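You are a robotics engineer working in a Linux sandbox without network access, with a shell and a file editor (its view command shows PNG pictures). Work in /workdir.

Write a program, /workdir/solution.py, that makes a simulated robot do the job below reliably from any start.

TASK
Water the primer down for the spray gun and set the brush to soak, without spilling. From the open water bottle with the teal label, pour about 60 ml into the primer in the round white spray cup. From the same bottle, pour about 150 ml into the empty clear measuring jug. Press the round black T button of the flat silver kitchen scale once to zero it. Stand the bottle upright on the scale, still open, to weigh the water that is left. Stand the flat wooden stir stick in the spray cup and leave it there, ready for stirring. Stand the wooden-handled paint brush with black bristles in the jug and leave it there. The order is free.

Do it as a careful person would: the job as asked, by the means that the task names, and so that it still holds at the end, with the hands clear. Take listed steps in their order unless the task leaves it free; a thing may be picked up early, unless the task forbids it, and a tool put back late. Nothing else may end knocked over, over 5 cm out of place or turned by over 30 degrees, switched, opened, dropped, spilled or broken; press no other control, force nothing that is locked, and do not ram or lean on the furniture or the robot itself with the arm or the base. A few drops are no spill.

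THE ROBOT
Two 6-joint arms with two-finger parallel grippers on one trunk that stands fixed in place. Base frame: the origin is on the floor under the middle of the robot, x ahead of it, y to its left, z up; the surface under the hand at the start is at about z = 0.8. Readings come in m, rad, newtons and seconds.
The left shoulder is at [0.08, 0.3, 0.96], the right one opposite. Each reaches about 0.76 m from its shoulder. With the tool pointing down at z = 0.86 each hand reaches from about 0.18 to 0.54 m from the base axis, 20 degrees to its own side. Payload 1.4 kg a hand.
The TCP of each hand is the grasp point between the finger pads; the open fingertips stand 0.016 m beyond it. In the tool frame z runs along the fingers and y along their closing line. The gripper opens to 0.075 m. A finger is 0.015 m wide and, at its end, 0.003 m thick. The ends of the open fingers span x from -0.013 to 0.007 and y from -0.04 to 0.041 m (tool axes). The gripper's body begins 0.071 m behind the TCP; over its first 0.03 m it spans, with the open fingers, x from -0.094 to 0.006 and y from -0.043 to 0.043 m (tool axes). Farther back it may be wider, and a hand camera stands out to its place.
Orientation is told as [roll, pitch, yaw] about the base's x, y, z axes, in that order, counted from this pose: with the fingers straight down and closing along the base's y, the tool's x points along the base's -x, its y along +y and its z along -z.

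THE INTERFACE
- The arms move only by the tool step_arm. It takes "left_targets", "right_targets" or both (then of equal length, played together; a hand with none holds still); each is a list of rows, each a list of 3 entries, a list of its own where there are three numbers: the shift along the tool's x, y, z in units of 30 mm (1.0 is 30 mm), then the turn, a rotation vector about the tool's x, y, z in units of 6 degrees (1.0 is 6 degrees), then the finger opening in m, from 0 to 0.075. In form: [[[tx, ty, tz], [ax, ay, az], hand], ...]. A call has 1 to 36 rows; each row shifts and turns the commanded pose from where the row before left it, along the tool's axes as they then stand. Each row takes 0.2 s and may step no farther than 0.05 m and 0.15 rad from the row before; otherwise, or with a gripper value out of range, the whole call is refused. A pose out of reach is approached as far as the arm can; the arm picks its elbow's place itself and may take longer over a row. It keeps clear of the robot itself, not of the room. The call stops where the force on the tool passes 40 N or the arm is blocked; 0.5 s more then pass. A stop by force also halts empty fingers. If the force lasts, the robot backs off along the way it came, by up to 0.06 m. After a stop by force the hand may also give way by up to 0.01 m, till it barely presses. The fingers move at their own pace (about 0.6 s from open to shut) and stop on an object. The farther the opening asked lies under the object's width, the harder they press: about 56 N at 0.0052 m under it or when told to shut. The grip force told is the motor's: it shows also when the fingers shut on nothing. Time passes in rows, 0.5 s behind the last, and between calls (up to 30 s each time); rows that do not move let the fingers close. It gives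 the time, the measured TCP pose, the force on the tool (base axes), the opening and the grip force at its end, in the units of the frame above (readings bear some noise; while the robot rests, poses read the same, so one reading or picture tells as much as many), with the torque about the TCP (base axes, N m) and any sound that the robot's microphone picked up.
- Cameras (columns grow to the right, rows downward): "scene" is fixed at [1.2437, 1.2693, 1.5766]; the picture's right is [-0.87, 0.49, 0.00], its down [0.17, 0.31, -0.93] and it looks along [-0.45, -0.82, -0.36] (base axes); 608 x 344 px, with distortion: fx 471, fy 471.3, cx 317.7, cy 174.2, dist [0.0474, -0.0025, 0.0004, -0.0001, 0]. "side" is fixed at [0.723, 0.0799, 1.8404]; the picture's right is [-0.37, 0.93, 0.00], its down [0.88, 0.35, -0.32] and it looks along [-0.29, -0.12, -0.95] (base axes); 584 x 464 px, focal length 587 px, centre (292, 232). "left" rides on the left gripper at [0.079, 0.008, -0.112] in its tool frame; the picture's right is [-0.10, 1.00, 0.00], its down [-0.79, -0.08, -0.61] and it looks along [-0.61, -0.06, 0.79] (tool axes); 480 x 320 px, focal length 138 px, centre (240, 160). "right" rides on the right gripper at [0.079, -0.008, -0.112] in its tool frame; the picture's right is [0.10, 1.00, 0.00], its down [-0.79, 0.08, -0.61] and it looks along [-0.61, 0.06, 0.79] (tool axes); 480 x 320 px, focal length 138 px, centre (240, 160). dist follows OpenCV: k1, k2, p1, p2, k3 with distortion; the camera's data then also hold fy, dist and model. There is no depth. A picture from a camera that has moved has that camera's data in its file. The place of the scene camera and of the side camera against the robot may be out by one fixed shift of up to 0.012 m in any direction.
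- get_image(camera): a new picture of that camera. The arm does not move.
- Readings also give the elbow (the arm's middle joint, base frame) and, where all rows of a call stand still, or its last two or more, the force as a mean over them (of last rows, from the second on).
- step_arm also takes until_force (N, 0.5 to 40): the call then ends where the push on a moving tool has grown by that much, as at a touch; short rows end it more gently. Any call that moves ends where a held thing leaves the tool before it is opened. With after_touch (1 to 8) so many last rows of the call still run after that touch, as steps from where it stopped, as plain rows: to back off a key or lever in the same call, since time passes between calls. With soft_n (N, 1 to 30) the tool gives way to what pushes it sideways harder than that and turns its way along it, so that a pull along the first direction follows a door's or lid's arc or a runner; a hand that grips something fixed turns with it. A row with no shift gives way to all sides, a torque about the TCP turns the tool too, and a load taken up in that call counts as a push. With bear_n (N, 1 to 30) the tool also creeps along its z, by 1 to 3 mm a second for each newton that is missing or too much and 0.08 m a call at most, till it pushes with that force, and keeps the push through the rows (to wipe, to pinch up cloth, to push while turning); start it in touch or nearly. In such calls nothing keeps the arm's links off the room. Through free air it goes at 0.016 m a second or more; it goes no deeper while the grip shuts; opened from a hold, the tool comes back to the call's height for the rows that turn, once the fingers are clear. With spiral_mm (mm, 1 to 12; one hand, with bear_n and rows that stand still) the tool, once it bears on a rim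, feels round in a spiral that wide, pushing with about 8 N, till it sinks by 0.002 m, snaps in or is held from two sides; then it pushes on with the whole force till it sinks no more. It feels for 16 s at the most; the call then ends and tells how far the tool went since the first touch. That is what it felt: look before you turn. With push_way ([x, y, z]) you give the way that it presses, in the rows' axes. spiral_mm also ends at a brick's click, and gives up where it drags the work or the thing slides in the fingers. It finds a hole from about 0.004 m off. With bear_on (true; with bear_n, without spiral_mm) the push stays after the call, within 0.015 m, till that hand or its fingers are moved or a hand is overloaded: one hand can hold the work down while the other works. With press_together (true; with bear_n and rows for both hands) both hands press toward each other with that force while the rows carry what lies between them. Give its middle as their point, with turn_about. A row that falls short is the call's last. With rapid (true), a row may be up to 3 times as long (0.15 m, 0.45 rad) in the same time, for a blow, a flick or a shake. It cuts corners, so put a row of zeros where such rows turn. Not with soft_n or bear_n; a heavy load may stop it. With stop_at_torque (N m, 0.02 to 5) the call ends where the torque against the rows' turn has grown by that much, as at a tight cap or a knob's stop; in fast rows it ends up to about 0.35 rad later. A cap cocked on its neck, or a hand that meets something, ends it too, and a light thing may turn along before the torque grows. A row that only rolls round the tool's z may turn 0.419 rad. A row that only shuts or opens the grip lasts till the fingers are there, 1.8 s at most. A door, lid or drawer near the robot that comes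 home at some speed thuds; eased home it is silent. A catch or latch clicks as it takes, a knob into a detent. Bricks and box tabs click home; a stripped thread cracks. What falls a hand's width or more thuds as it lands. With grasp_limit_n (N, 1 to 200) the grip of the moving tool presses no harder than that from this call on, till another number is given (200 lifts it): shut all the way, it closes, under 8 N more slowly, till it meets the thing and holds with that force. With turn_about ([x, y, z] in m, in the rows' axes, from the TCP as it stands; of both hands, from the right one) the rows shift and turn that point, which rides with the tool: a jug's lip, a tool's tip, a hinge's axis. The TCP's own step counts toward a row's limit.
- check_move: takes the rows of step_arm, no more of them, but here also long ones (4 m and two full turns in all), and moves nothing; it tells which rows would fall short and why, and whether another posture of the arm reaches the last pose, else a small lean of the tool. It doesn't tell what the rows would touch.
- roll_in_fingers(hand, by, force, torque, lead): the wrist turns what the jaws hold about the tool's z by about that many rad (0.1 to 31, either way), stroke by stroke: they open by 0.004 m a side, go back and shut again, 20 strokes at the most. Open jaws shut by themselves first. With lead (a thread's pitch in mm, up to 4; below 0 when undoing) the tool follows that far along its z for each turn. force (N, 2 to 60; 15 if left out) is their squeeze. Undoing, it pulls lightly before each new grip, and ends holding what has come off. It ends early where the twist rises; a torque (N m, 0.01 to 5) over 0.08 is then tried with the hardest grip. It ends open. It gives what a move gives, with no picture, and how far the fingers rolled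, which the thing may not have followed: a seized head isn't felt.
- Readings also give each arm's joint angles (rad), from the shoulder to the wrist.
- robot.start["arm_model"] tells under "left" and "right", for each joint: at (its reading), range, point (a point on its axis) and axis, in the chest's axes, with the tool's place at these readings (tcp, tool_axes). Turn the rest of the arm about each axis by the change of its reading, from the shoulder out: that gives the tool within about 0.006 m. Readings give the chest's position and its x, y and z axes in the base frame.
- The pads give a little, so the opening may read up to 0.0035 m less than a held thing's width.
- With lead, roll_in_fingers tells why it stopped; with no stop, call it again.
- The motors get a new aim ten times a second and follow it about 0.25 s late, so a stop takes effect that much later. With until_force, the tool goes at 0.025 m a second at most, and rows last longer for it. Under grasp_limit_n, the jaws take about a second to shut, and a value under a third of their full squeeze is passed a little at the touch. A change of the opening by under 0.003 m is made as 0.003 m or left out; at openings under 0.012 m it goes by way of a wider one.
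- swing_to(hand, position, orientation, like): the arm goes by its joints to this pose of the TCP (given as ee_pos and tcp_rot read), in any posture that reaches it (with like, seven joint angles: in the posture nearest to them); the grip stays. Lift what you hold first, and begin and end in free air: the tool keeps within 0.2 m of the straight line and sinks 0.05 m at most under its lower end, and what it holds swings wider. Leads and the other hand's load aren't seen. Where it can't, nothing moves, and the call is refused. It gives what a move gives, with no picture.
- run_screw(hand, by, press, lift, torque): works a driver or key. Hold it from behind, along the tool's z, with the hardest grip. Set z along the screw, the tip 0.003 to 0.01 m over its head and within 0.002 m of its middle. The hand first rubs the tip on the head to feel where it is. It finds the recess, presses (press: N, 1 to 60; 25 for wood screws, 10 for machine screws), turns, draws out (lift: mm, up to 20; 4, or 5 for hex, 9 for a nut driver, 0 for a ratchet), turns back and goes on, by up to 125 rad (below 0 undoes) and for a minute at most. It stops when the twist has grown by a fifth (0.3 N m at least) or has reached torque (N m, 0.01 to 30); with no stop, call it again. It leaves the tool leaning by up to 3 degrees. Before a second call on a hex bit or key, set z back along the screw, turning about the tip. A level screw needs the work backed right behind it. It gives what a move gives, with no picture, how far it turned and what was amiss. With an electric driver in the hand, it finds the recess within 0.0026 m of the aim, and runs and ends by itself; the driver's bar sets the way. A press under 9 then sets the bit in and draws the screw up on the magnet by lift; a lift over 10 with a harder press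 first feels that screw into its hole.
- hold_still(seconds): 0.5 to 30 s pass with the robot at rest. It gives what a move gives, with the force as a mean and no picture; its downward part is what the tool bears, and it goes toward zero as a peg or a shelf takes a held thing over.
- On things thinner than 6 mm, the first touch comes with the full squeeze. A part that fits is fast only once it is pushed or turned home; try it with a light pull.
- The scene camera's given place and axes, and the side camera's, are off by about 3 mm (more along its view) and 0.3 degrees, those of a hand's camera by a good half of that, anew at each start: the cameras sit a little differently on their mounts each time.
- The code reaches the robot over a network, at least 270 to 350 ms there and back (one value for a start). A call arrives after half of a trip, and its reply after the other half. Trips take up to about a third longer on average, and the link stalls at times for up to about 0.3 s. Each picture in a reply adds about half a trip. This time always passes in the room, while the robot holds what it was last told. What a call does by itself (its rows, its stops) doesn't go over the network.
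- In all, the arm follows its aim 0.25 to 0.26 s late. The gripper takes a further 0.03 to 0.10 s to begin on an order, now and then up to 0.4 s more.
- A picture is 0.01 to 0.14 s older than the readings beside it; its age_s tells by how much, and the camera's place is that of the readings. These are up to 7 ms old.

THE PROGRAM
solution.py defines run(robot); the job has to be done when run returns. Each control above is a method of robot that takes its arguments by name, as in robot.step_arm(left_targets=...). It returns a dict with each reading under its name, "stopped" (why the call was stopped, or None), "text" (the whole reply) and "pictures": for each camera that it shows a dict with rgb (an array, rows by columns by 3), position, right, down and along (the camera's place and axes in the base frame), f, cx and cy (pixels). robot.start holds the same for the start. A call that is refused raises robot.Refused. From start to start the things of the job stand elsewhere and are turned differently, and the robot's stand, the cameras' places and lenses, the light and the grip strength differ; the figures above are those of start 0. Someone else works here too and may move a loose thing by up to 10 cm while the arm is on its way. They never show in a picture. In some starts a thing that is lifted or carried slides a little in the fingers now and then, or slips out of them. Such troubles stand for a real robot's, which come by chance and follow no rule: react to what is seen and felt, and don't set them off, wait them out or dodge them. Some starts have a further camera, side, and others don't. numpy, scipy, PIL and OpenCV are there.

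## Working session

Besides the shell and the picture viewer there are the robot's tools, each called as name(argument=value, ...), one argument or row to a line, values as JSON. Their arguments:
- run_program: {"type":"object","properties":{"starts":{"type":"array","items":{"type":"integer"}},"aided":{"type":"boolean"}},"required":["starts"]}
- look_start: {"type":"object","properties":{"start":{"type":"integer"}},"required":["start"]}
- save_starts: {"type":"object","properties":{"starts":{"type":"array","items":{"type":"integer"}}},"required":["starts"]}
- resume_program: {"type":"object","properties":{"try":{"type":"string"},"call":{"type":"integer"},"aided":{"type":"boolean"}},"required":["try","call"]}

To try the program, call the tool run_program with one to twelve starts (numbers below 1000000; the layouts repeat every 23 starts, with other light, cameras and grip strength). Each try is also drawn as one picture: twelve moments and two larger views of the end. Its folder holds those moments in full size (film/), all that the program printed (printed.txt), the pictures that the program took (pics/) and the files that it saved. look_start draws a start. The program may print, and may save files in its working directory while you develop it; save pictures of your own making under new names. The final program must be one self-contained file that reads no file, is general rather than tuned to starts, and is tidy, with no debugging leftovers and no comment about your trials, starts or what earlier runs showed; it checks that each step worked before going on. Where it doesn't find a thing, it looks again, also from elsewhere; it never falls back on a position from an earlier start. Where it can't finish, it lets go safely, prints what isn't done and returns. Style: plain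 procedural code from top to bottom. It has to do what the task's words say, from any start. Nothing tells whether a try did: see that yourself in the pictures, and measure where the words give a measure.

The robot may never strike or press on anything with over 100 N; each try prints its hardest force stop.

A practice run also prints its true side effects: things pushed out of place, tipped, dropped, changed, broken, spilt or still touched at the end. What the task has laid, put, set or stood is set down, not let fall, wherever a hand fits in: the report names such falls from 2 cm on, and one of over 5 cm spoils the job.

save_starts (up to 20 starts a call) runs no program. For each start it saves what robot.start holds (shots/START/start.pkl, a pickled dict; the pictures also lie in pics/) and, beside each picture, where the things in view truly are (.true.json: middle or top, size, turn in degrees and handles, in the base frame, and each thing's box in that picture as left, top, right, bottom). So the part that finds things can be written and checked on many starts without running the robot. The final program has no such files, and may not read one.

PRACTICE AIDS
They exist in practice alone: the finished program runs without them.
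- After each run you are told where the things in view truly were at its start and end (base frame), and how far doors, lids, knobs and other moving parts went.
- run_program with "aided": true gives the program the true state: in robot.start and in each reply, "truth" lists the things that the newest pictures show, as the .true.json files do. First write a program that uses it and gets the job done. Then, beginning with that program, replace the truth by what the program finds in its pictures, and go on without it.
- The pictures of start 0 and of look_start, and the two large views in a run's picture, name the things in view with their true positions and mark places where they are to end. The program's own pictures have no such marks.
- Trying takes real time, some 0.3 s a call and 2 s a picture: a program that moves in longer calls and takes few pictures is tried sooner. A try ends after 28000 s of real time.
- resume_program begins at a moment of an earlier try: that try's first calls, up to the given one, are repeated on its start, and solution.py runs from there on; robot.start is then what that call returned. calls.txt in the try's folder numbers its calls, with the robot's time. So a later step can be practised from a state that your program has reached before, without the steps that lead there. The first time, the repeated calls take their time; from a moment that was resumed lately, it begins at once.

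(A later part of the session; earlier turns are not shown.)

View /workdir/runs/067_start6032/film.png

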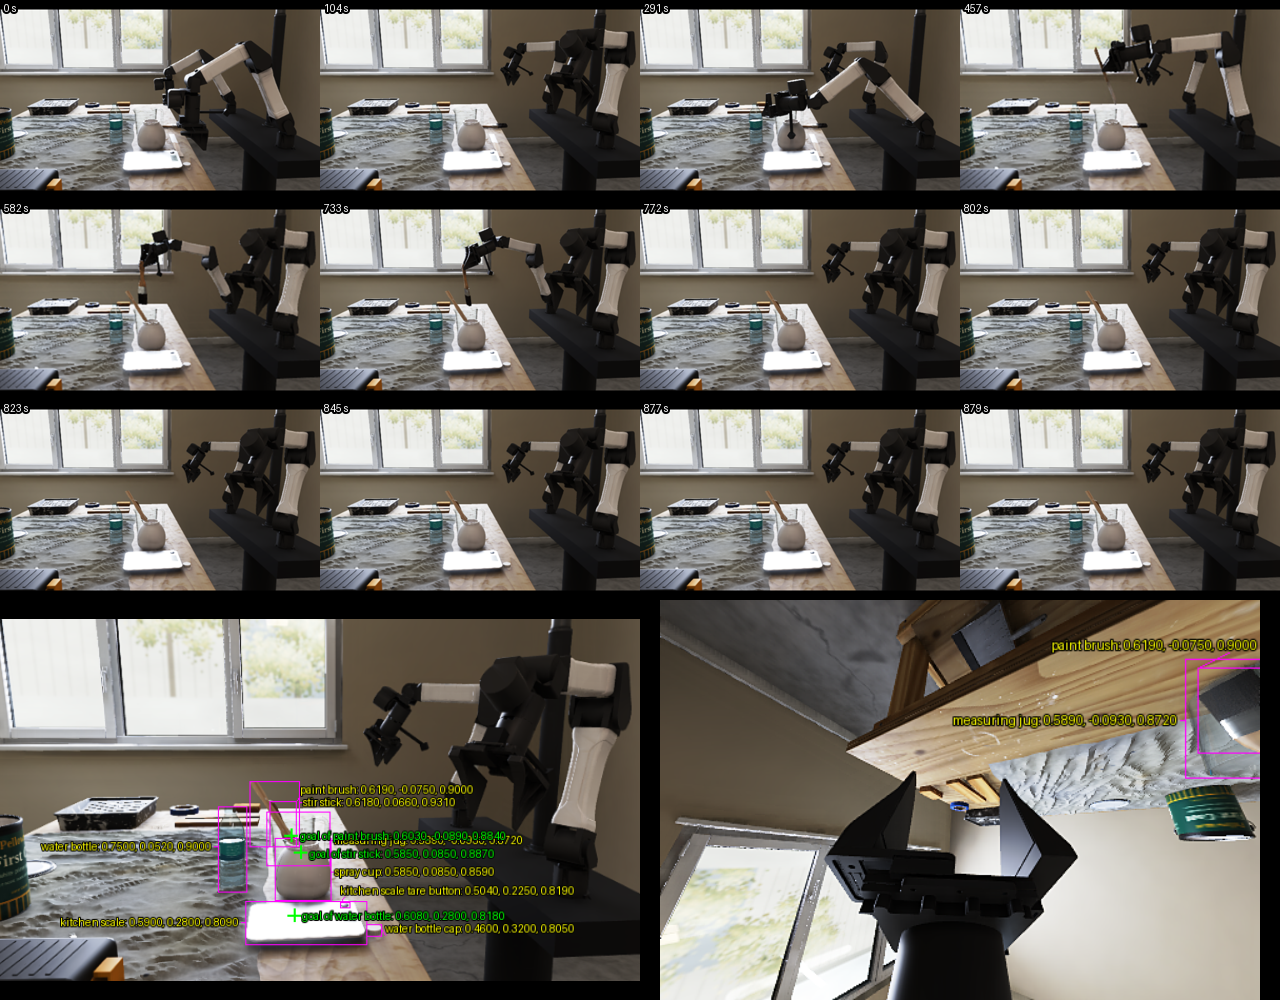

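```bash
cd /workdir && sed -n 60,620p solution.py
```

```text
def carry(T, points):
    """Points given in the frame T, in the frame that T is given in."""
    return np.asarray(points) @ np.swapaxes(T[..., :3, :3], -1, -2) + T[..., None, :3, 3]


def heading(T):
    return np.arctan2(T[1, 0], T[0, 0])


def aim(yaw, pitch):
    """The tool pointing towards yaw, pitch below the horizon, with its camera underneath."""
    return turn(z=yaw) @ turn(y=np.pi / 2 + np.asarray(pitch))


def between(A, B, parts):
    return A @ twist(np.multiply.outer(parts, untwist(inv(A) @ B)))


# ---------------------------------------------------------------- the arms

SHOULDER = {"left": (.06, .3, .96), "right": (.06, -.3, .96)}
OFFSET, UPPER, FORE, WRIST, CROOK = .02, .264, .2522, .0738, .2402
HUB = np.array([-.0427, 0, -.167])  # where the last two axes cross, in the tool's frame
LOW = np.array([-2.5, -1.536, .24, -1.536, -1.536, -2.059])
HIGH = np.array([2.5, 2.059, 3.054, 1.536, 1.536, 2.059])
STIFFNESS = np.array([80, 78, 85, 10, 10, 10])  # N m per rad
FRICTION = np.array([4, 13, 10, 12, 6, 5]) / 1000  # how far each joint trails its command
DOWN = np.diag([-1.0, 1, -1, 1])
WIDE, TIP = .075, .016


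def links(hand, q):
    """The frames of upper arm, forearm, wrist and tool at these joint angles."""
    pan, lift, elbow, bend, side, roll = np.moveaxis(q, -1, 0)
    upper = shift(*SHOULDER[hand]) @ turn(z=pan) @ shift(x=OFFSET) @ turn(y=lift)
    fore = upper @ shift(z=UPPER) @ turn(y=elbow - CROOK)
    wrist = fore @ shift(z=FORE) @ turn(y=bend + CROOK)
    return upper, fore, wrist, wrist @ shift(z=WRIST) @ turn(x=-side) @ turn(z=roll) @ shift(*-HUB)


def solve(hand, T):
    """The joint angles for a tool pose; beyond reach the elbow's falls below its range."""
    hub = T[..., :3, 3] + T[..., :3, :3] @ HUB - SHOULDER[hand]
    pan = np.arctan2(hub[..., 1], hub[..., 0])
    axes = turn(z=-pan) @ T
    slope = (np.arctan2(axes[..., 0, 2], axes[..., 2, 2]) + 1) % (2 * np.pi) - 1
    axes = turn(y=-slope) @ axes
    out = np.hypot(hub[..., 0], hub[..., 1]) - OFFSET - WRIST * np.sin(slope)
    up = hub[..., 2] - WRIST * np.cos(slope)
    cosine = (out ** 2 + up ** 2 - UPPER ** 2 - FORE ** 2) / (2 * UPPER * FORE)
    elbow = np.arccos(np.clip(cosine, -1, 1))
    lift = np.arctan2(out, up) - np.arctan2(FORE * np.sin(elbow), UPPER + FORE * np.cos(elbow))
    return stack(pan, lift, elbow + CROOK - np.maximum(cosine - 1, 0), slope - lift - elbow - CROOK,
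                 np.arctan2(axes[..., 1, 2], axes[..., 2, 2]), np.arctan2(-axes[..., 0, 1], axes[..., 0, 0]))


def beyond_reach(q):
    return ((q < LOW - .02) | (q > HIGH + .02)).any(-1)


def reading(hand):
    T = shift(*S["last"][hand + "_ee_pos"])
    T[:3, :3] = Rotation.from_euler("xyz", S["last"][hand + "_tcp_rot"]).as_matrix()
    return T @ DOWN


def tool(hand, q=None):
    """Where the tool really is, now or at the motors' angles q, by what the cameras have shown."""
    q = solve(hand, reading(hand)) if q is None else q
    return shift(*S[hand]["offset"]) @ links(hand, q + S[hand]["skew"])[-1]


def target(hand):
    return tool(hand, S[hand]["q"])


def held_up(hand):
    """How far the tool stays above its target, as when something bears it."""
    return (tool(hand) - target(hand))[2, 3]


def angles(hand, T):
    return solve(hand, shift(*-S[hand]["offset"]) @ T) - S[hand]["skew"]


def opening(hand):
    return S["last"][hand + "_opening"]


def beads(start, end, radius, count):
    """A row of spheres, each as x, y, z and radius."""
    return np.c_[np.linspace(start, end, count), np.full(count, radius)]


def placed(T, spheres):
    centres = carry(T, spheres[:, :3])
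    return np.concatenate([centres, np.broadcast_to(spheres[:, 3:], centres.shape[:-1] + (1,))], -1)


def gripper(gap):
    """Spheres that fill the fingers, their rack, the motor and the camera."""
    parts = [beads((-.043, 0, -.1), (-.043, 0, -.17), .031, 3), beads((0, 0, -.12), (.07, 0, -.12), .013, 4),
             beads((.084, -.008, -.12), (.084, .008, -.12), .018, 2)]
    for side in (-1, 0, 1):
        parts.append(beads((-.08, .03 * side, -.072), (-.008, .03 * side, -.072), .017, 4))
    for side in (-1, 1):
        corner = side * (gap / 2 + .023)
        parts.append(beads((-.085, corner, -.054), (.006, corner, -.054), .007, 4))
        for part, count in ((.04, 3), (.2, 3), (.4, 4), (.62, 4), (.88, 4)):
            radius = .003 + .011 * part
            y, z = side * (gap / 2 + radius), TIP - .071 * part
            parts.append(beads((-.012 - .088 * part + radius, y, z), (.008 - radius, y, z), radius, count))
    return np.vstack(parts)


def body(hand, T, gap):
    """Spheres that fill an arm whose tool is at T."""
    upper, fore, wrist, _ = links(hand, solve(hand, T))
    return np.concatenate([
        placed(upper, beads((0, 0, 0), (0, 0, UPPER), .04, 6)),
        placed(fore, beads((-.055, 0, .02), (0, 0, FORE), .044, 6)),
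        placed(wrist, beads((0, 0, WRIST), (-.075, 0, WRIST), .042, 3)),
        placed(T, gripper(gap))], -2)


def lead(hand, q):
    """How far the command has to be ahead of the joints, for their friction and the load's sag."""
    arm = S[hand]
    centre = arm["grip"] @ (0, 0, .07, 1)
    heights = links(hand, q + 1e-4 * np.eye(7)[:, :6])[-1][:, 2] @ centre
    return arm["way"] * FRICTION + (heights[:6] - heights[6]) / 1e-4 * arm["load"] / STIFFNESS


def adopt(hand):
    """Take the arm's command to be where it stands."""
    arm = S[hand]
    arm["q"] = solve(hand, reading(hand))
    arm["command"] = links(hand, arm["q"] + lead(hand, arm["q"]))[-1]


def follow(hand, path, gap=None, load=None, **options):
    """Play joint angles, one row each, while the load borne changes evenly to the one given."""
    arm, rows = S[hand], []
    if beyond_reach(path).any():
        raise Trouble("the arm cannot reach there")
    arm["gap"] = arm["gap"] if gap is None else gap
    loads = np.linspace(arm["load"], arm["load"] if load is None else load, len(path) + 1)[1:]
    for q, arm["load"] in zip(path, loads):
        arm["way"] = np.clip(arm["way"] + np.clip((q - arm["q"]) / .003, -.7, .7), -1, 1)
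        arm["q"] = q
        step = untwist(inv(arm["command"]) @ links(hand, np.clip(q + lead(hand, q), LOW + .003, HIGH - .003))[-1])
        count = int(max(norm(step[:3]) / .048, norm(step[3:]) / .145)) + 1
        step /= count
        arm["command"] = arm["command"] @ np.linalg.matrix_power(twist(step), count)
        rows += count * [[(step[:3] / .03).tolist(), (step[3:] / (6 * DEG)).tolist(), float(arm["gap"])]]
    for first in range(0, len(rows), 36):
        S["last"] = S["robot"].step_arm(**{hand + "_targets": rows[first:first + 36]}, **options)
        stop = S["last"]["stopped"]
        if not stop and len(path) > 1 and "out of reach" in S["last"]["text"]:  # a single step may go to the limit
            stop = "it fell short of its way"
        if stop:
            if "left the tool" in stop:
                arm.update(holds=None, load=0.0)
            adopt(hand)
            raise Trouble("the arm was stopped: " + stop)


def paced(hand, path, speed):
    """Rows along a path of joint angles, easing in and out; speed is in metres per row."""
    steps = np.diff(links(hand, path)[-1], axis=0)
    run = np.r_[0, np.cumsum(np.maximum(norm(steps[:, :3, 3]), .3 * norm(steps[:, :3, :3]).max(1)) + 1e-9)]
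    part = np.linspace(0, 1, int(1.5 * run[-1] / speed) + 4)[1:]
    return stack(*(np.interp(run[-1] * part ** 2 * (3 - 2 * part), run, joint) for joint in path.T))


def glide(hand, goal, speed=.015, **options):
    """Move the tool in a straight line."""
    line = between(target(hand), goal, np.linspace(0, 1, 20))
    follow(hand, paced(hand, angles(hand, line), speed), **options)


def stay(hand, rows, **options):
    follow(hand, np.tile(S[hand]["q"], (rows, 1)), **options)


# ---------------------------------------------------------------- the things' shapes

# Round things as (height, radius), flat ones as (place along the length, half width).
PROFILE = {
    "bottle": np.array([[0, .026], [.008, .0305], [.04, .0305], [.058, .028], [.076, .0305], [.125, .0305],
                        [.14, .030], [.155, .0268], [.17, .0195], [.181, .013], [.199, .013]]),
    "cup": np.array([[0, .048], [.006, .058], [.016, .0635], [.032, .0655], [.055, .0635], [.075, .058],
                     [.092, .050], [.105, .040], [.11, .038], [.119, .038]]),
    "jug": np.array([[0, .047], [.004, .049], [.145, .059]]),
    "stick": np.array([[-.1525, .014], [-.125, .014], [-.09, .0105], [-.055, .014], [.017, .014], [.1525, .014]]),
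    "brush": np.array([[-.11, .005], [-.1, .0125], [-.08, .015], [-.06, .013], [-.035, .0095], [-.02, .012],
                       [0, .02], [.014, .0245], [.052, .0255], [.11, .0255]]),
}
ROUND = ("bottle", "cup", "jug")
THICK = {"stick": .0035, "brush": .016, "scale": .018}
LABEL = (.075, .12)
CUP_MOUTH = .031
DISPLAY, BUTTON, PAN = (0, -.086, .018), (.055, -.086, .020), (0, .018, .018)


def edge(points, look, gap=.006):
    """Probes along a line: place, direction, inward direction, and how the inside differs.

    look weighs (brighter, warmer, greener, any contrast); seen from above, the inside is on the left.
    """
    points = np.asarray(points, float)
    run = np.r_[0, np.cumsum(norm(np.diff(points, axis=0)))]
    knots = np.linspace(0, run[-1], max(2, round(run[-1] / gap)) + 1)
    ends = stack(*(np.interp(knots, run, axis) for axis in points.T))
    way = np.diff(ends, axis=0)
    inward = np.cross(UP, way)
    return np.c_[(ends[1:] + ends[:-1]) / 2, way, inward, np.tile(look, (len(way), 1))]


def ring(radius, z, look, x=0, y=0, arc=(0, 2 * np.pi), gap=.005):
    a = np.linspace(*arc, 60)
    return edge(stack(x + radius * np.cos(a), y + radius * np.sin(a), z), look, gap=gap)


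def box(x, y, half_x, half_y, z, look, gap=.006):
    corners = np.array([[-1, -1], [1, -1], [1, 1], [-1, 1], [-1, -1]]) * (half_x, half_y) + (x, y)
    return np.vstack([edge(stack(*corners[i:i + 2].T, z), look, gap=gap) for i in range(4)])


def flanks(profile, z, look):
    """Both long sides of a stretch of a flat thing."""
    x, half = profile.T
    return np.vstack([edge(stack(x, -half, z), look), edge(stack(x, half, z)[::-1], look)])


def silhouette(profile, eye, low, high, look):
    """The outline of a round thing between two heights, seen from eye in its own frame."""
    z = np.arange(low + .002, high, .004)
    below, radius, above = (np.interp(z + dz, *profile.T) for dz in (-.002, 0, .002))
    slope = (above - below) / .004
    cosine = (radius + slope * (eye[2] - z)) / (np.hypot(*eye[:2]) + 1e-9)
    probes = []
    for side in (-1, 1):
        a = np.arctan2(eye[1], eye[0]) + side * np.arccos(np.clip(cosine, -1, 1))
        place = stack(radius * np.cos(a), radius * np.sin(a), z)
        inward = stack(-np.cos(a), -np.sin(a), slope)
        way = np.cross(inward, place - eye)
        way *= ((np.gradient(place, axis=0) * way).sum(1) / norm(way) ** 2)[:, None]
        probes.append(np.c_[place, way, inward * .004, np.tile(look, (len(z), 1))][abs(cosine) < .98])
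    return np.vstack(probes)


def flat_outline(name):
    profile, z = PROFILE.get(name), THICK[name]
    if name == "stick":
        bare, white = np.array([.4, 0, 0, .6]), np.array([.7, -.3, 0, 0])
        if holder(name):  # in the air, it may be darker than what is behind it
            bare = white = np.array([0, 0, 0, 1])
        parts = [flanks(profile[:5], z, bare), flanks(profile[4:], z, white),
                 edge([(.1525, -.014, z), (.1525, .014, z)], 2 * white, gap=.004),
                 edge([(.017, .014, z), (.017, -.014, z)], (0, -1.5, 0, 0), gap=.004),
                 edge([(-.1525, .014, z), (-.1525, -.014, z)], 2 * bare, gap=.004)]
    elif name == "brush":
        z = .011
        parts = [flanks(profile[:8], z, (0, .2, 0, .8)), flanks(profile[7:9], z, (0, -.3, 0, .7)),
                 flanks(profile[8:], z, (-1, 0, 0, 0)),
                 edge([(.11, -.025, z), (.11, .025, z)], (-1, 0, 0, 0)),
                 edge([(.052, .025, z), (.052, -.025, z)], (-1, 0, 0, 0)),
                 edge([(.014, .024, z), (.014, -.024, z)], (0, -1.5, 0, 0))]
    else:
        sides = box(0, 0, .085, .11, z, (0, 0, 0, .6), gap=.01)
        parts = [sides[(abs(sides[:, 0]) < .07) | (abs(sides[:, 1]) < .095)],
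                 box(*DISPLAY[:2], .03, .012, z, (0, 0, 1, 0)),
                 ring(.009, z + .001, (-1.5, 0, 0, 0), *BUTTON[:2], gap=.004)]
    return np.vstack(parts)


def round_outline(name, eye):
    """The edges of a round thing as they show from eye, in its own frame."""
    profile, near = PROFILE[name], np.arctan2(eye[1], eye[0])
    steep = np.clip(2 * eye[2] / norm(eye) - 1.1, 0, .5)  # some edges show well only from above

    def front(half):
        return near - half, near + half

    def back(half):
        return near + np.pi - half, near + np.pi + half

    if name == "cup":
        white = (.5, -.3, 0, .2)
        parts = [ring(CUP_MOUTH, .119, (-1.2 * steep, 0, 0, .4)), ring(.038, .119, white, arc=back(1.4)),
                 ring(.0635, .013, white, arc=front(.95)), silhouette(profile + (0, .0007), eye, 0, .119, white)]
    elif name == "jug":  # the more of its walls one looks through, the darker and greyer the bench is
        half, water = np.arccos(.99 / max(14 * norm(eye[:2]) / abs(eye[2]), 1)), .003 + S["poured"]["jug"] / 8000
        parts = [ring(.059, .145, (steep, 0, 0, .5), arc=front(half)),
                 ring(.059, .145, (-steep, 0, 0, .5), arc=back(np.pi - half)),
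                 ring(.049, .003, (-.6, 0, 0, .3), arc=front(half)),
                 ring(.0475, water, (.4, -.7, 0, .3), arc=back(np.pi - half)),
                 silhouette(profile + (0, .0007), eye, .004, .145, (-.4, -.2, 0, .5))]
    else:
        teal, clear = (0, -1.3, .4, .3), (-.2, -.3, 0, .5)
        if norm(eye) < .5:  # from close by, the glancing light eats the outermost rim
            profile = profile - (0, .0018)
        parts = [silhouette(profile, eye, *LABEL, teal), silhouette(profile, eye, .004, LABEL[0], clear),
                 silhouette(profile, eye, LABEL[1], .199, clear), ring(.013, .199, (0, 0, 0, .7), gap=.004),
                 ring(.028, .003, clear, arc=front(1.4))]
        for z, way in zip(LABEL, (1, -1)):
            band = ring(.0305, z, teal, arc=front(1.2))
            band[:, 6:9] = (0, 0, .004 * way)
            parts.append(band)
    return np.vstack(parts)


def outline(name, eye):
    """The edges of a thing in its own frame, or those of all that stands about in the base frame."""
    if name != "all":
        return round_outline(name, eye) if name in ROUND else flat_outline(name)
    parts = [(T, outline(thing, carry(inv(T), [eye])[0])) for thing, T in S["things"].items() if not holder(thing)]
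    return np.vstack([np.c_[carry(T, probes[:, :3]), probes[:, 3:9] @ np.kron(np.eye(2), T[:3, :3].T), probes[:, 9:]]
                      for T, probes in parts])


# ---------------------------------------------------------------- pictures

def blur(image, sigma):
    return cv2.GaussianBlur(image, (0, 0), sigma)


def pixels(view, points, T=None):
    """Where points show in a picture; those behind the camera land far outside it."""
    T = view["T"] if T is None else T
    x, y, z = np.moveaxis((points - T[:3, 3]) @ T[:3, :3], -1, 0)
    x, y = x / np.maximum(z, 1e-4), y / np.maximum(z, 1e-4)
    if "dist" in view:
        k1, k2, p1, p2, k3 = view["dist"]
        r2 = np.minimum(x * x + y * y, 2)
        k = 1 + r2 * (k1 + r2 * (k2 + r2 * k3))
        x, y = x * k + 2 * p1 * x * y + p2 * (r2 + 2 * x * x), y * k + p1 * (r2 + 2 * y * y) + 2 * p2 * x * y
    uv = stack(view["f"] * x + view["cx"] - .5, view.get("fy", view["f"]) * y + view["cy"] - .5)
    return np.clip(uv, -9999, 9999)


def sample(image, uv):
    """The image's values at the pixels uv (rows by columns by 2), zero outside it."""
    return cv2.remap(image, np.ascontiguousarray(uv, np.float32), None, cv2.INTER_LINEAR)


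def in_picture(view, uv):
    rows, columns = view["rgb"].shape[:2]
    return (uv[..., 0] > 1) & (uv[..., 0] < columns - 2) & (uv[..., 1] > 1) & (uv[..., 1] < rows - 2)


def contrasts(rgb, sigma=.9):
    """Locally normalised gradients: of brightness, warmth and greenness, and one without sign."""
    r, g, b = np.moveaxis(blur(np.log(rgb.astype(np.float32) + 10), sigma), -1, 0)
    fields, unsigned = [], 0
    for channel, weight in (((r + g + b) / 3, .8), (r - b, .5), (g - (r + b) / 2, 0)):
        gy, gx = np.gradient(channel)
        power = gx * gx + gy * gy
        size = np.sqrt(.6 * power + blur(power, 3) + 2 * np.median(power[power > 0]))
        gx, gy = gx / size, gy / size
        fields += [gx, gy]
        unsigned = unsigned + weight * np.stack([gx * gx - gy * gy, 2 * gx * gy])
    return np.dstack(fields + list(unsigned))


def wanted(normal, look):
    """The weights of the contrast fields for edges with these inward normals and looks."""
    x, y = normal[..., 0], normal[..., 1]
    return np.repeat(look, 2, -1) * stack(x, y, x, y, x, y, x * x - y * y, 2 * x * y)


def hidden(view, points):
    """Which points lie behind the robot or what it holds."""
    spheres = np.vstack([view["robot"], *view["loads"]])
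    centre, radius = spheres[:, :3] - view["T"][:3, 3], spheres[:, 3]
    rays = points - view["T"][:3, 3]
    along = rays @ centre.T / norm(rays)[:, None]
    across = norm(centre) ** 2 - along ** 2
    return ((across < (radius + .002) ** 2) & (along > .03) & (along < norm(rays)[:, None])).any(1)


def project(view, probes, T):
    """Where the probes of a thing at T show in a picture, their inward normals there, and their weights."""
    uv, ahead, inside = (pixels(view, carry(T, probes[:, :3] + d)) for d in (0, probes[:, 3:6], probes[:, 6:9]))
    length = norm(ahead - uv)
    normal = (ahead - uv)[..., ::-1] * (1, -1) / (length[..., None] + 1e-9)
    normal *= np.sign(((inside - uv) * normal).sum(-1, keepdims=True))
    return uv, normal, np.minimum(length / 4, 1)


def response(fields, uv, normal, look):
    """How well the contrast fields at the pixels uv show edges with these normals and looks."""
    return (np.dstack([sample(fields[..., i:i + 4].copy(), uv) for i in (0, 4)]) * wanted(normal, look)).sum(-1)


REACH, GRAIN = 30, .5  # how far and how finely, in pixels, an edge is sought across its line


def edge_scores(view, probes, T, frame):
    """For each visible probe: its score across the edge, its weight, and its motion with frame."""
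    if "contrasts" not in view:
        view["contrasts"] = contrasts(view["rgb"])
    place, (uv, normal, weight) = carry(T, probes[:, :3]), project(view, probes, T)
    weight *= in_picture(view, uv) & ~hidden(view, place)
    nudged = pixels(view, carry(frame @ twist(1e-4 * np.eye(6)) @ inv(frame), place))
    motion = ((nudged - uv) * normal).sum(-1).T / 1e-4
    across = uv[:, None] + np.arange(-REACH, REACH + GRAIN, GRAIN)[:, None] * normal[:, None]
    score = response(view["contrasts"], across, normal[:, None], probes[:, None, 9:]) * weight[:, None]
    seen = weight > 0
    return score[seen], (weight * abs(probes[:, 9:]).sum(1))[seen], motion[seen]


def fit(views, name, guess, spread, frame=None):
    """Move a thing from its guessed pose till its edges lie on those in the views.

    spread is how far the guess may be off, as shifts and turns of frame (the thing's own by default).
    Gives the pose, how well the edges match (up to about 1), and how much of them was in view.
    """
    frame = guess if frame is None else frame
    spread, rng = np.asarray(spread, float), np.random.default_rng(0)
    best, width = np.zeros(6), np.eye(6)
    for _ in range(3):
        moved = frame @ twist(best * spread)
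        T = moved @ inv(frame) @ guess
        parts = [edge_scores(v, outline(name, (inv(T) @ v["T"])[:3, 3]), T, moved) for v in views]
        score, weight, motion = (np.concatenate(p) for p in zip(*parts))
        if weight.sum() < 3:
            return guess, 0.0, 0.0
        motion, origin, index = motion * spread / GRAIN, best, np.arange(len(score))
        for _ in range(4):
            tries = np.vstack([best, rng.multivariate_normal(best, width, 1500)])
            offsets = (tries - origin) @ motion.T
            smooth = gaussian_filter1d(score, max(.5, .15 * np.median(offsets.std(0))), axis=1)
            column = np.clip(offsets + REACH / GRAIN, 0, score.shape[1] - 1.001)
            low, part = column.astype(int), column % 1
            match = (smooth[index, low] * (1 - part) + smooth[index, low + 1] * part).sum(1)
            order = np.argsort((tries ** 2).sum(1) / 2 - match)
            best = tries[order[:5]].mean(0)
            away = tries[order[:60]] - best
            width = away.T @ away / len(away) + 1e-5 * np.eye(6)
    return frame @ twist(best * spread) @ inv(frame) @ guess, match[order[0]] / weight.sum(), weight.sum()


CELL = .002
BENCH = stack(*np.meshgrid(np.arange(.16, 1.04, CELL), np.arange(-.66, .7, CELL)), TABLE)
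GRID, YAWS = BENCH[::2, ::2], np.arange(0, 360, 2.5) * DEG


def round_scores(view, name, allowed):
    """How well a round thing's outline matches a picture, for each allowed spot of the grid."""
    fields, total = contrasts(view["rgb"], 1.3), np.zeros((1,) + allowed.shape)
    x, y, z = np.moveaxis(view["T"][:3, 3] - GRID, -1, 0)
    bands = (np.hypot(x, y) / .04).round()  # from about the same distance, its outline is the same
    for band in np.unique(bands[allowed]):
        spots, probes = allowed & (bands == band), outline(name, np.array([.04 * band, 0, z[0, 0]]))
        uv, normal, weight = project(view, probes, shift(*GRID[spots].T) @ turn(z=np.arctan2(y, x)[spots]))
        total[0, spots] = (response(fields, uv, normal, probes[:, 9:]) * weight).sum(1) / (weight.sum(1) + 1)
    return total


def flat_scores(view, name):
    """How well a flat thing's outline matches a picture, for each yaw and each spot of the grid."""
    probes, margin, maps = flat_outline(name), 80, {}
    uv = pixels(view, BENCH + probes[0, 2] * UP)
    seen = cv2.erode(in_picture(view, uv).astype(np.uint8), np.ones((7, 7)))
    fields = np.pad(contrasts(sample(view["rgb"], uv), 1.2) * seen[..., None], [(margin, margin)] * 2 + [(0, 0)])
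    rows, columns = BENCH.shape[:2]
    total = np.zeros((len(YAWS),) + GRID.shape[:2], np.float32)
    for k, yaw in enumerate(YAWS):
        cells = (carry(turn(z=yaw), probes[:, :3]) / CELL).round().astype(int) + margin
        ways = ((np.arctan2(probes[:, 7], probes[:, 6]) + yaw) / (20 * DEG)).round() % 18
        for probe, (column, row, _), way in zip(probes, cells, ways):
            key = (way, *probe[9:])
            if key not in maps:
                normal = np.array([np.cos(way * 20 * DEG), np.sin(way * 20 * DEG)])
                maps[key] = fields @ wanted(normal, probe[9:]).astype(np.float32)
            total[k] += maps[key][row:row + rows:2, column:column + columns:2]
    return total


def candidates(view, name, count, allowed):
    """The likeliest poses of a thing on the allowed spots of the grid, from one picture."""
    total = round_scores(view, name, allowed) if name in ROUND else flat_scores(view, name)
    best, poses = np.where(allowed, total.max(0), -1e9), []
    for _ in range(count):
        row, column = np.unravel_index(best.argmax(), best.shape)
        poses.append(shift(*GRID[row, column]) @ turn(z=YAWS[total[:, row, column].argmax()]))
        best[max(row - 4, 0):row + 5, max(column - 4, 0):column + 5] = -1e9
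    return poses


def on_bench(name, size):
    """The spread of a thing that lies or stands level."""
    return (size, size, 0, 0, 0, 0 if name in ROUND else 6 * size)


# ---------------------------------------------------------------- setting the cameras right

def view_of(camera, picture):
    """A picture with its camera's corrected pose and the robot as it stands."""
    T = shift(*picture["position"])
    T[:3, :3] = Rotation.from_matrix(stack(picture["right"], picture["down"], picture["along"])).as_matrix()
    correction = tool(camera) @ inv(reading(camera)) if camera in HANDS else S["fixed"][camera]
    robot = np.vstack([body(hand, tool(hand), opening(hand)) for hand in HANDS])
    loads = [placed(tool(hand), load_of(hand)) for hand in HANDS if S[hand]["holds"]]
    return {**picture, "T": correction @ T, "robot": robot, "loads": loads}


def look(camera):
    return view_of(camera, S["robot"].get_image(camera=camera)["pictures"][camera])


def flatten(view, T):
    """The bench's brightness as a camera at T shows it, and where that is of use."""
    grey = view["rgb"].astype(np.float32).mean(2)
    if "plain" not in view:
        rows, columns = np.mgrid[2:len(grey):4, 2:len(grey.T):4]
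        far = 3 * stack((columns - view["cx"]) / view["f"], (rows - view["cy"]) / view["f"], 1)
        free = ~hidden(view, carry(view["T"], far.reshape(-1, 3))).reshape(rows.shape)
        free = cv2.erode(cv2.resize(free.astype(np.uint8), grey.shape[::-1]), np.ones((9, 9)))
        lit = (grey > np.median(grey) / 3) & (grey < 252)
        view["plain"] = cv2.erode(free * lit, np.ones((3, 3)), borderValue=0)
    uv, depth = pixels(view, BENCH, T), (BENCH - T[:3, 3]) @ T[:3, 2]
    sharp = depth ** 2 < .008 * view["f"] * (T[2, 3] - TABLE)
    return sample(blur(np.log(grey + 8), .5), uv), (sample(view["plain"], uv) * sharp).astype(np.float32)


def pattern(brightness, use, sigma):
    """The bench's grain at one scale, evened out for contrast."""
    def mean(image, width):
        return blur(image * use, width) / (blur(use, width) + 1e-4)
    band = mean(brightness, sigma) - mean(brightness, 3 * sigma)
    return np.clip(band / np.sqrt(mean(band ** 2, 5 * sigma) + .006 ** 2), -1.6, 1.6) * use


def grain_at(grain, T, poses, points):
    """The grain at points of the bench, if the camera that was taken to be at T is really at these poses."""
    rays = carry(T @ inv(poses), points) - T[:3, 3]
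    spots = T[:2, 3] + rays[..., :2] * (TABLE - T[2, 3]) / np.minimum(rays[..., 2:], -1e-3)
    return sample(grain, (spots.reshape(-1, len(points), 2) - BENCH[0, 0, :2]) / CELL)


def register(view, pivot, reach, swing):
    """The pose of a picture's camera at which it shows the bench as the reference does, and how alike they are.

    The camera may be shifted by about reach and turned about pivot by about swing.
    """
    rng, spread = np.random.default_rng(0), np.repeat([reach, swing], 3)
    nudge = np.diag(np.repeat([.0005, .002], 3) / spread)
    reference, best, match = flatten(S["reference"], S["reference"]["T"]), np.zeros(6), 0.0

    def poses(d):
        return shift(*pivot) @ twist(d * spread) @ shift(*-pivot) @ view["T"]

    for sigma in (3, 2, 1.2):
        taken = poses(best)
        brightness, use = flatten(view, taken)
        shared = BENCH[use * reference[1] > 0]
```

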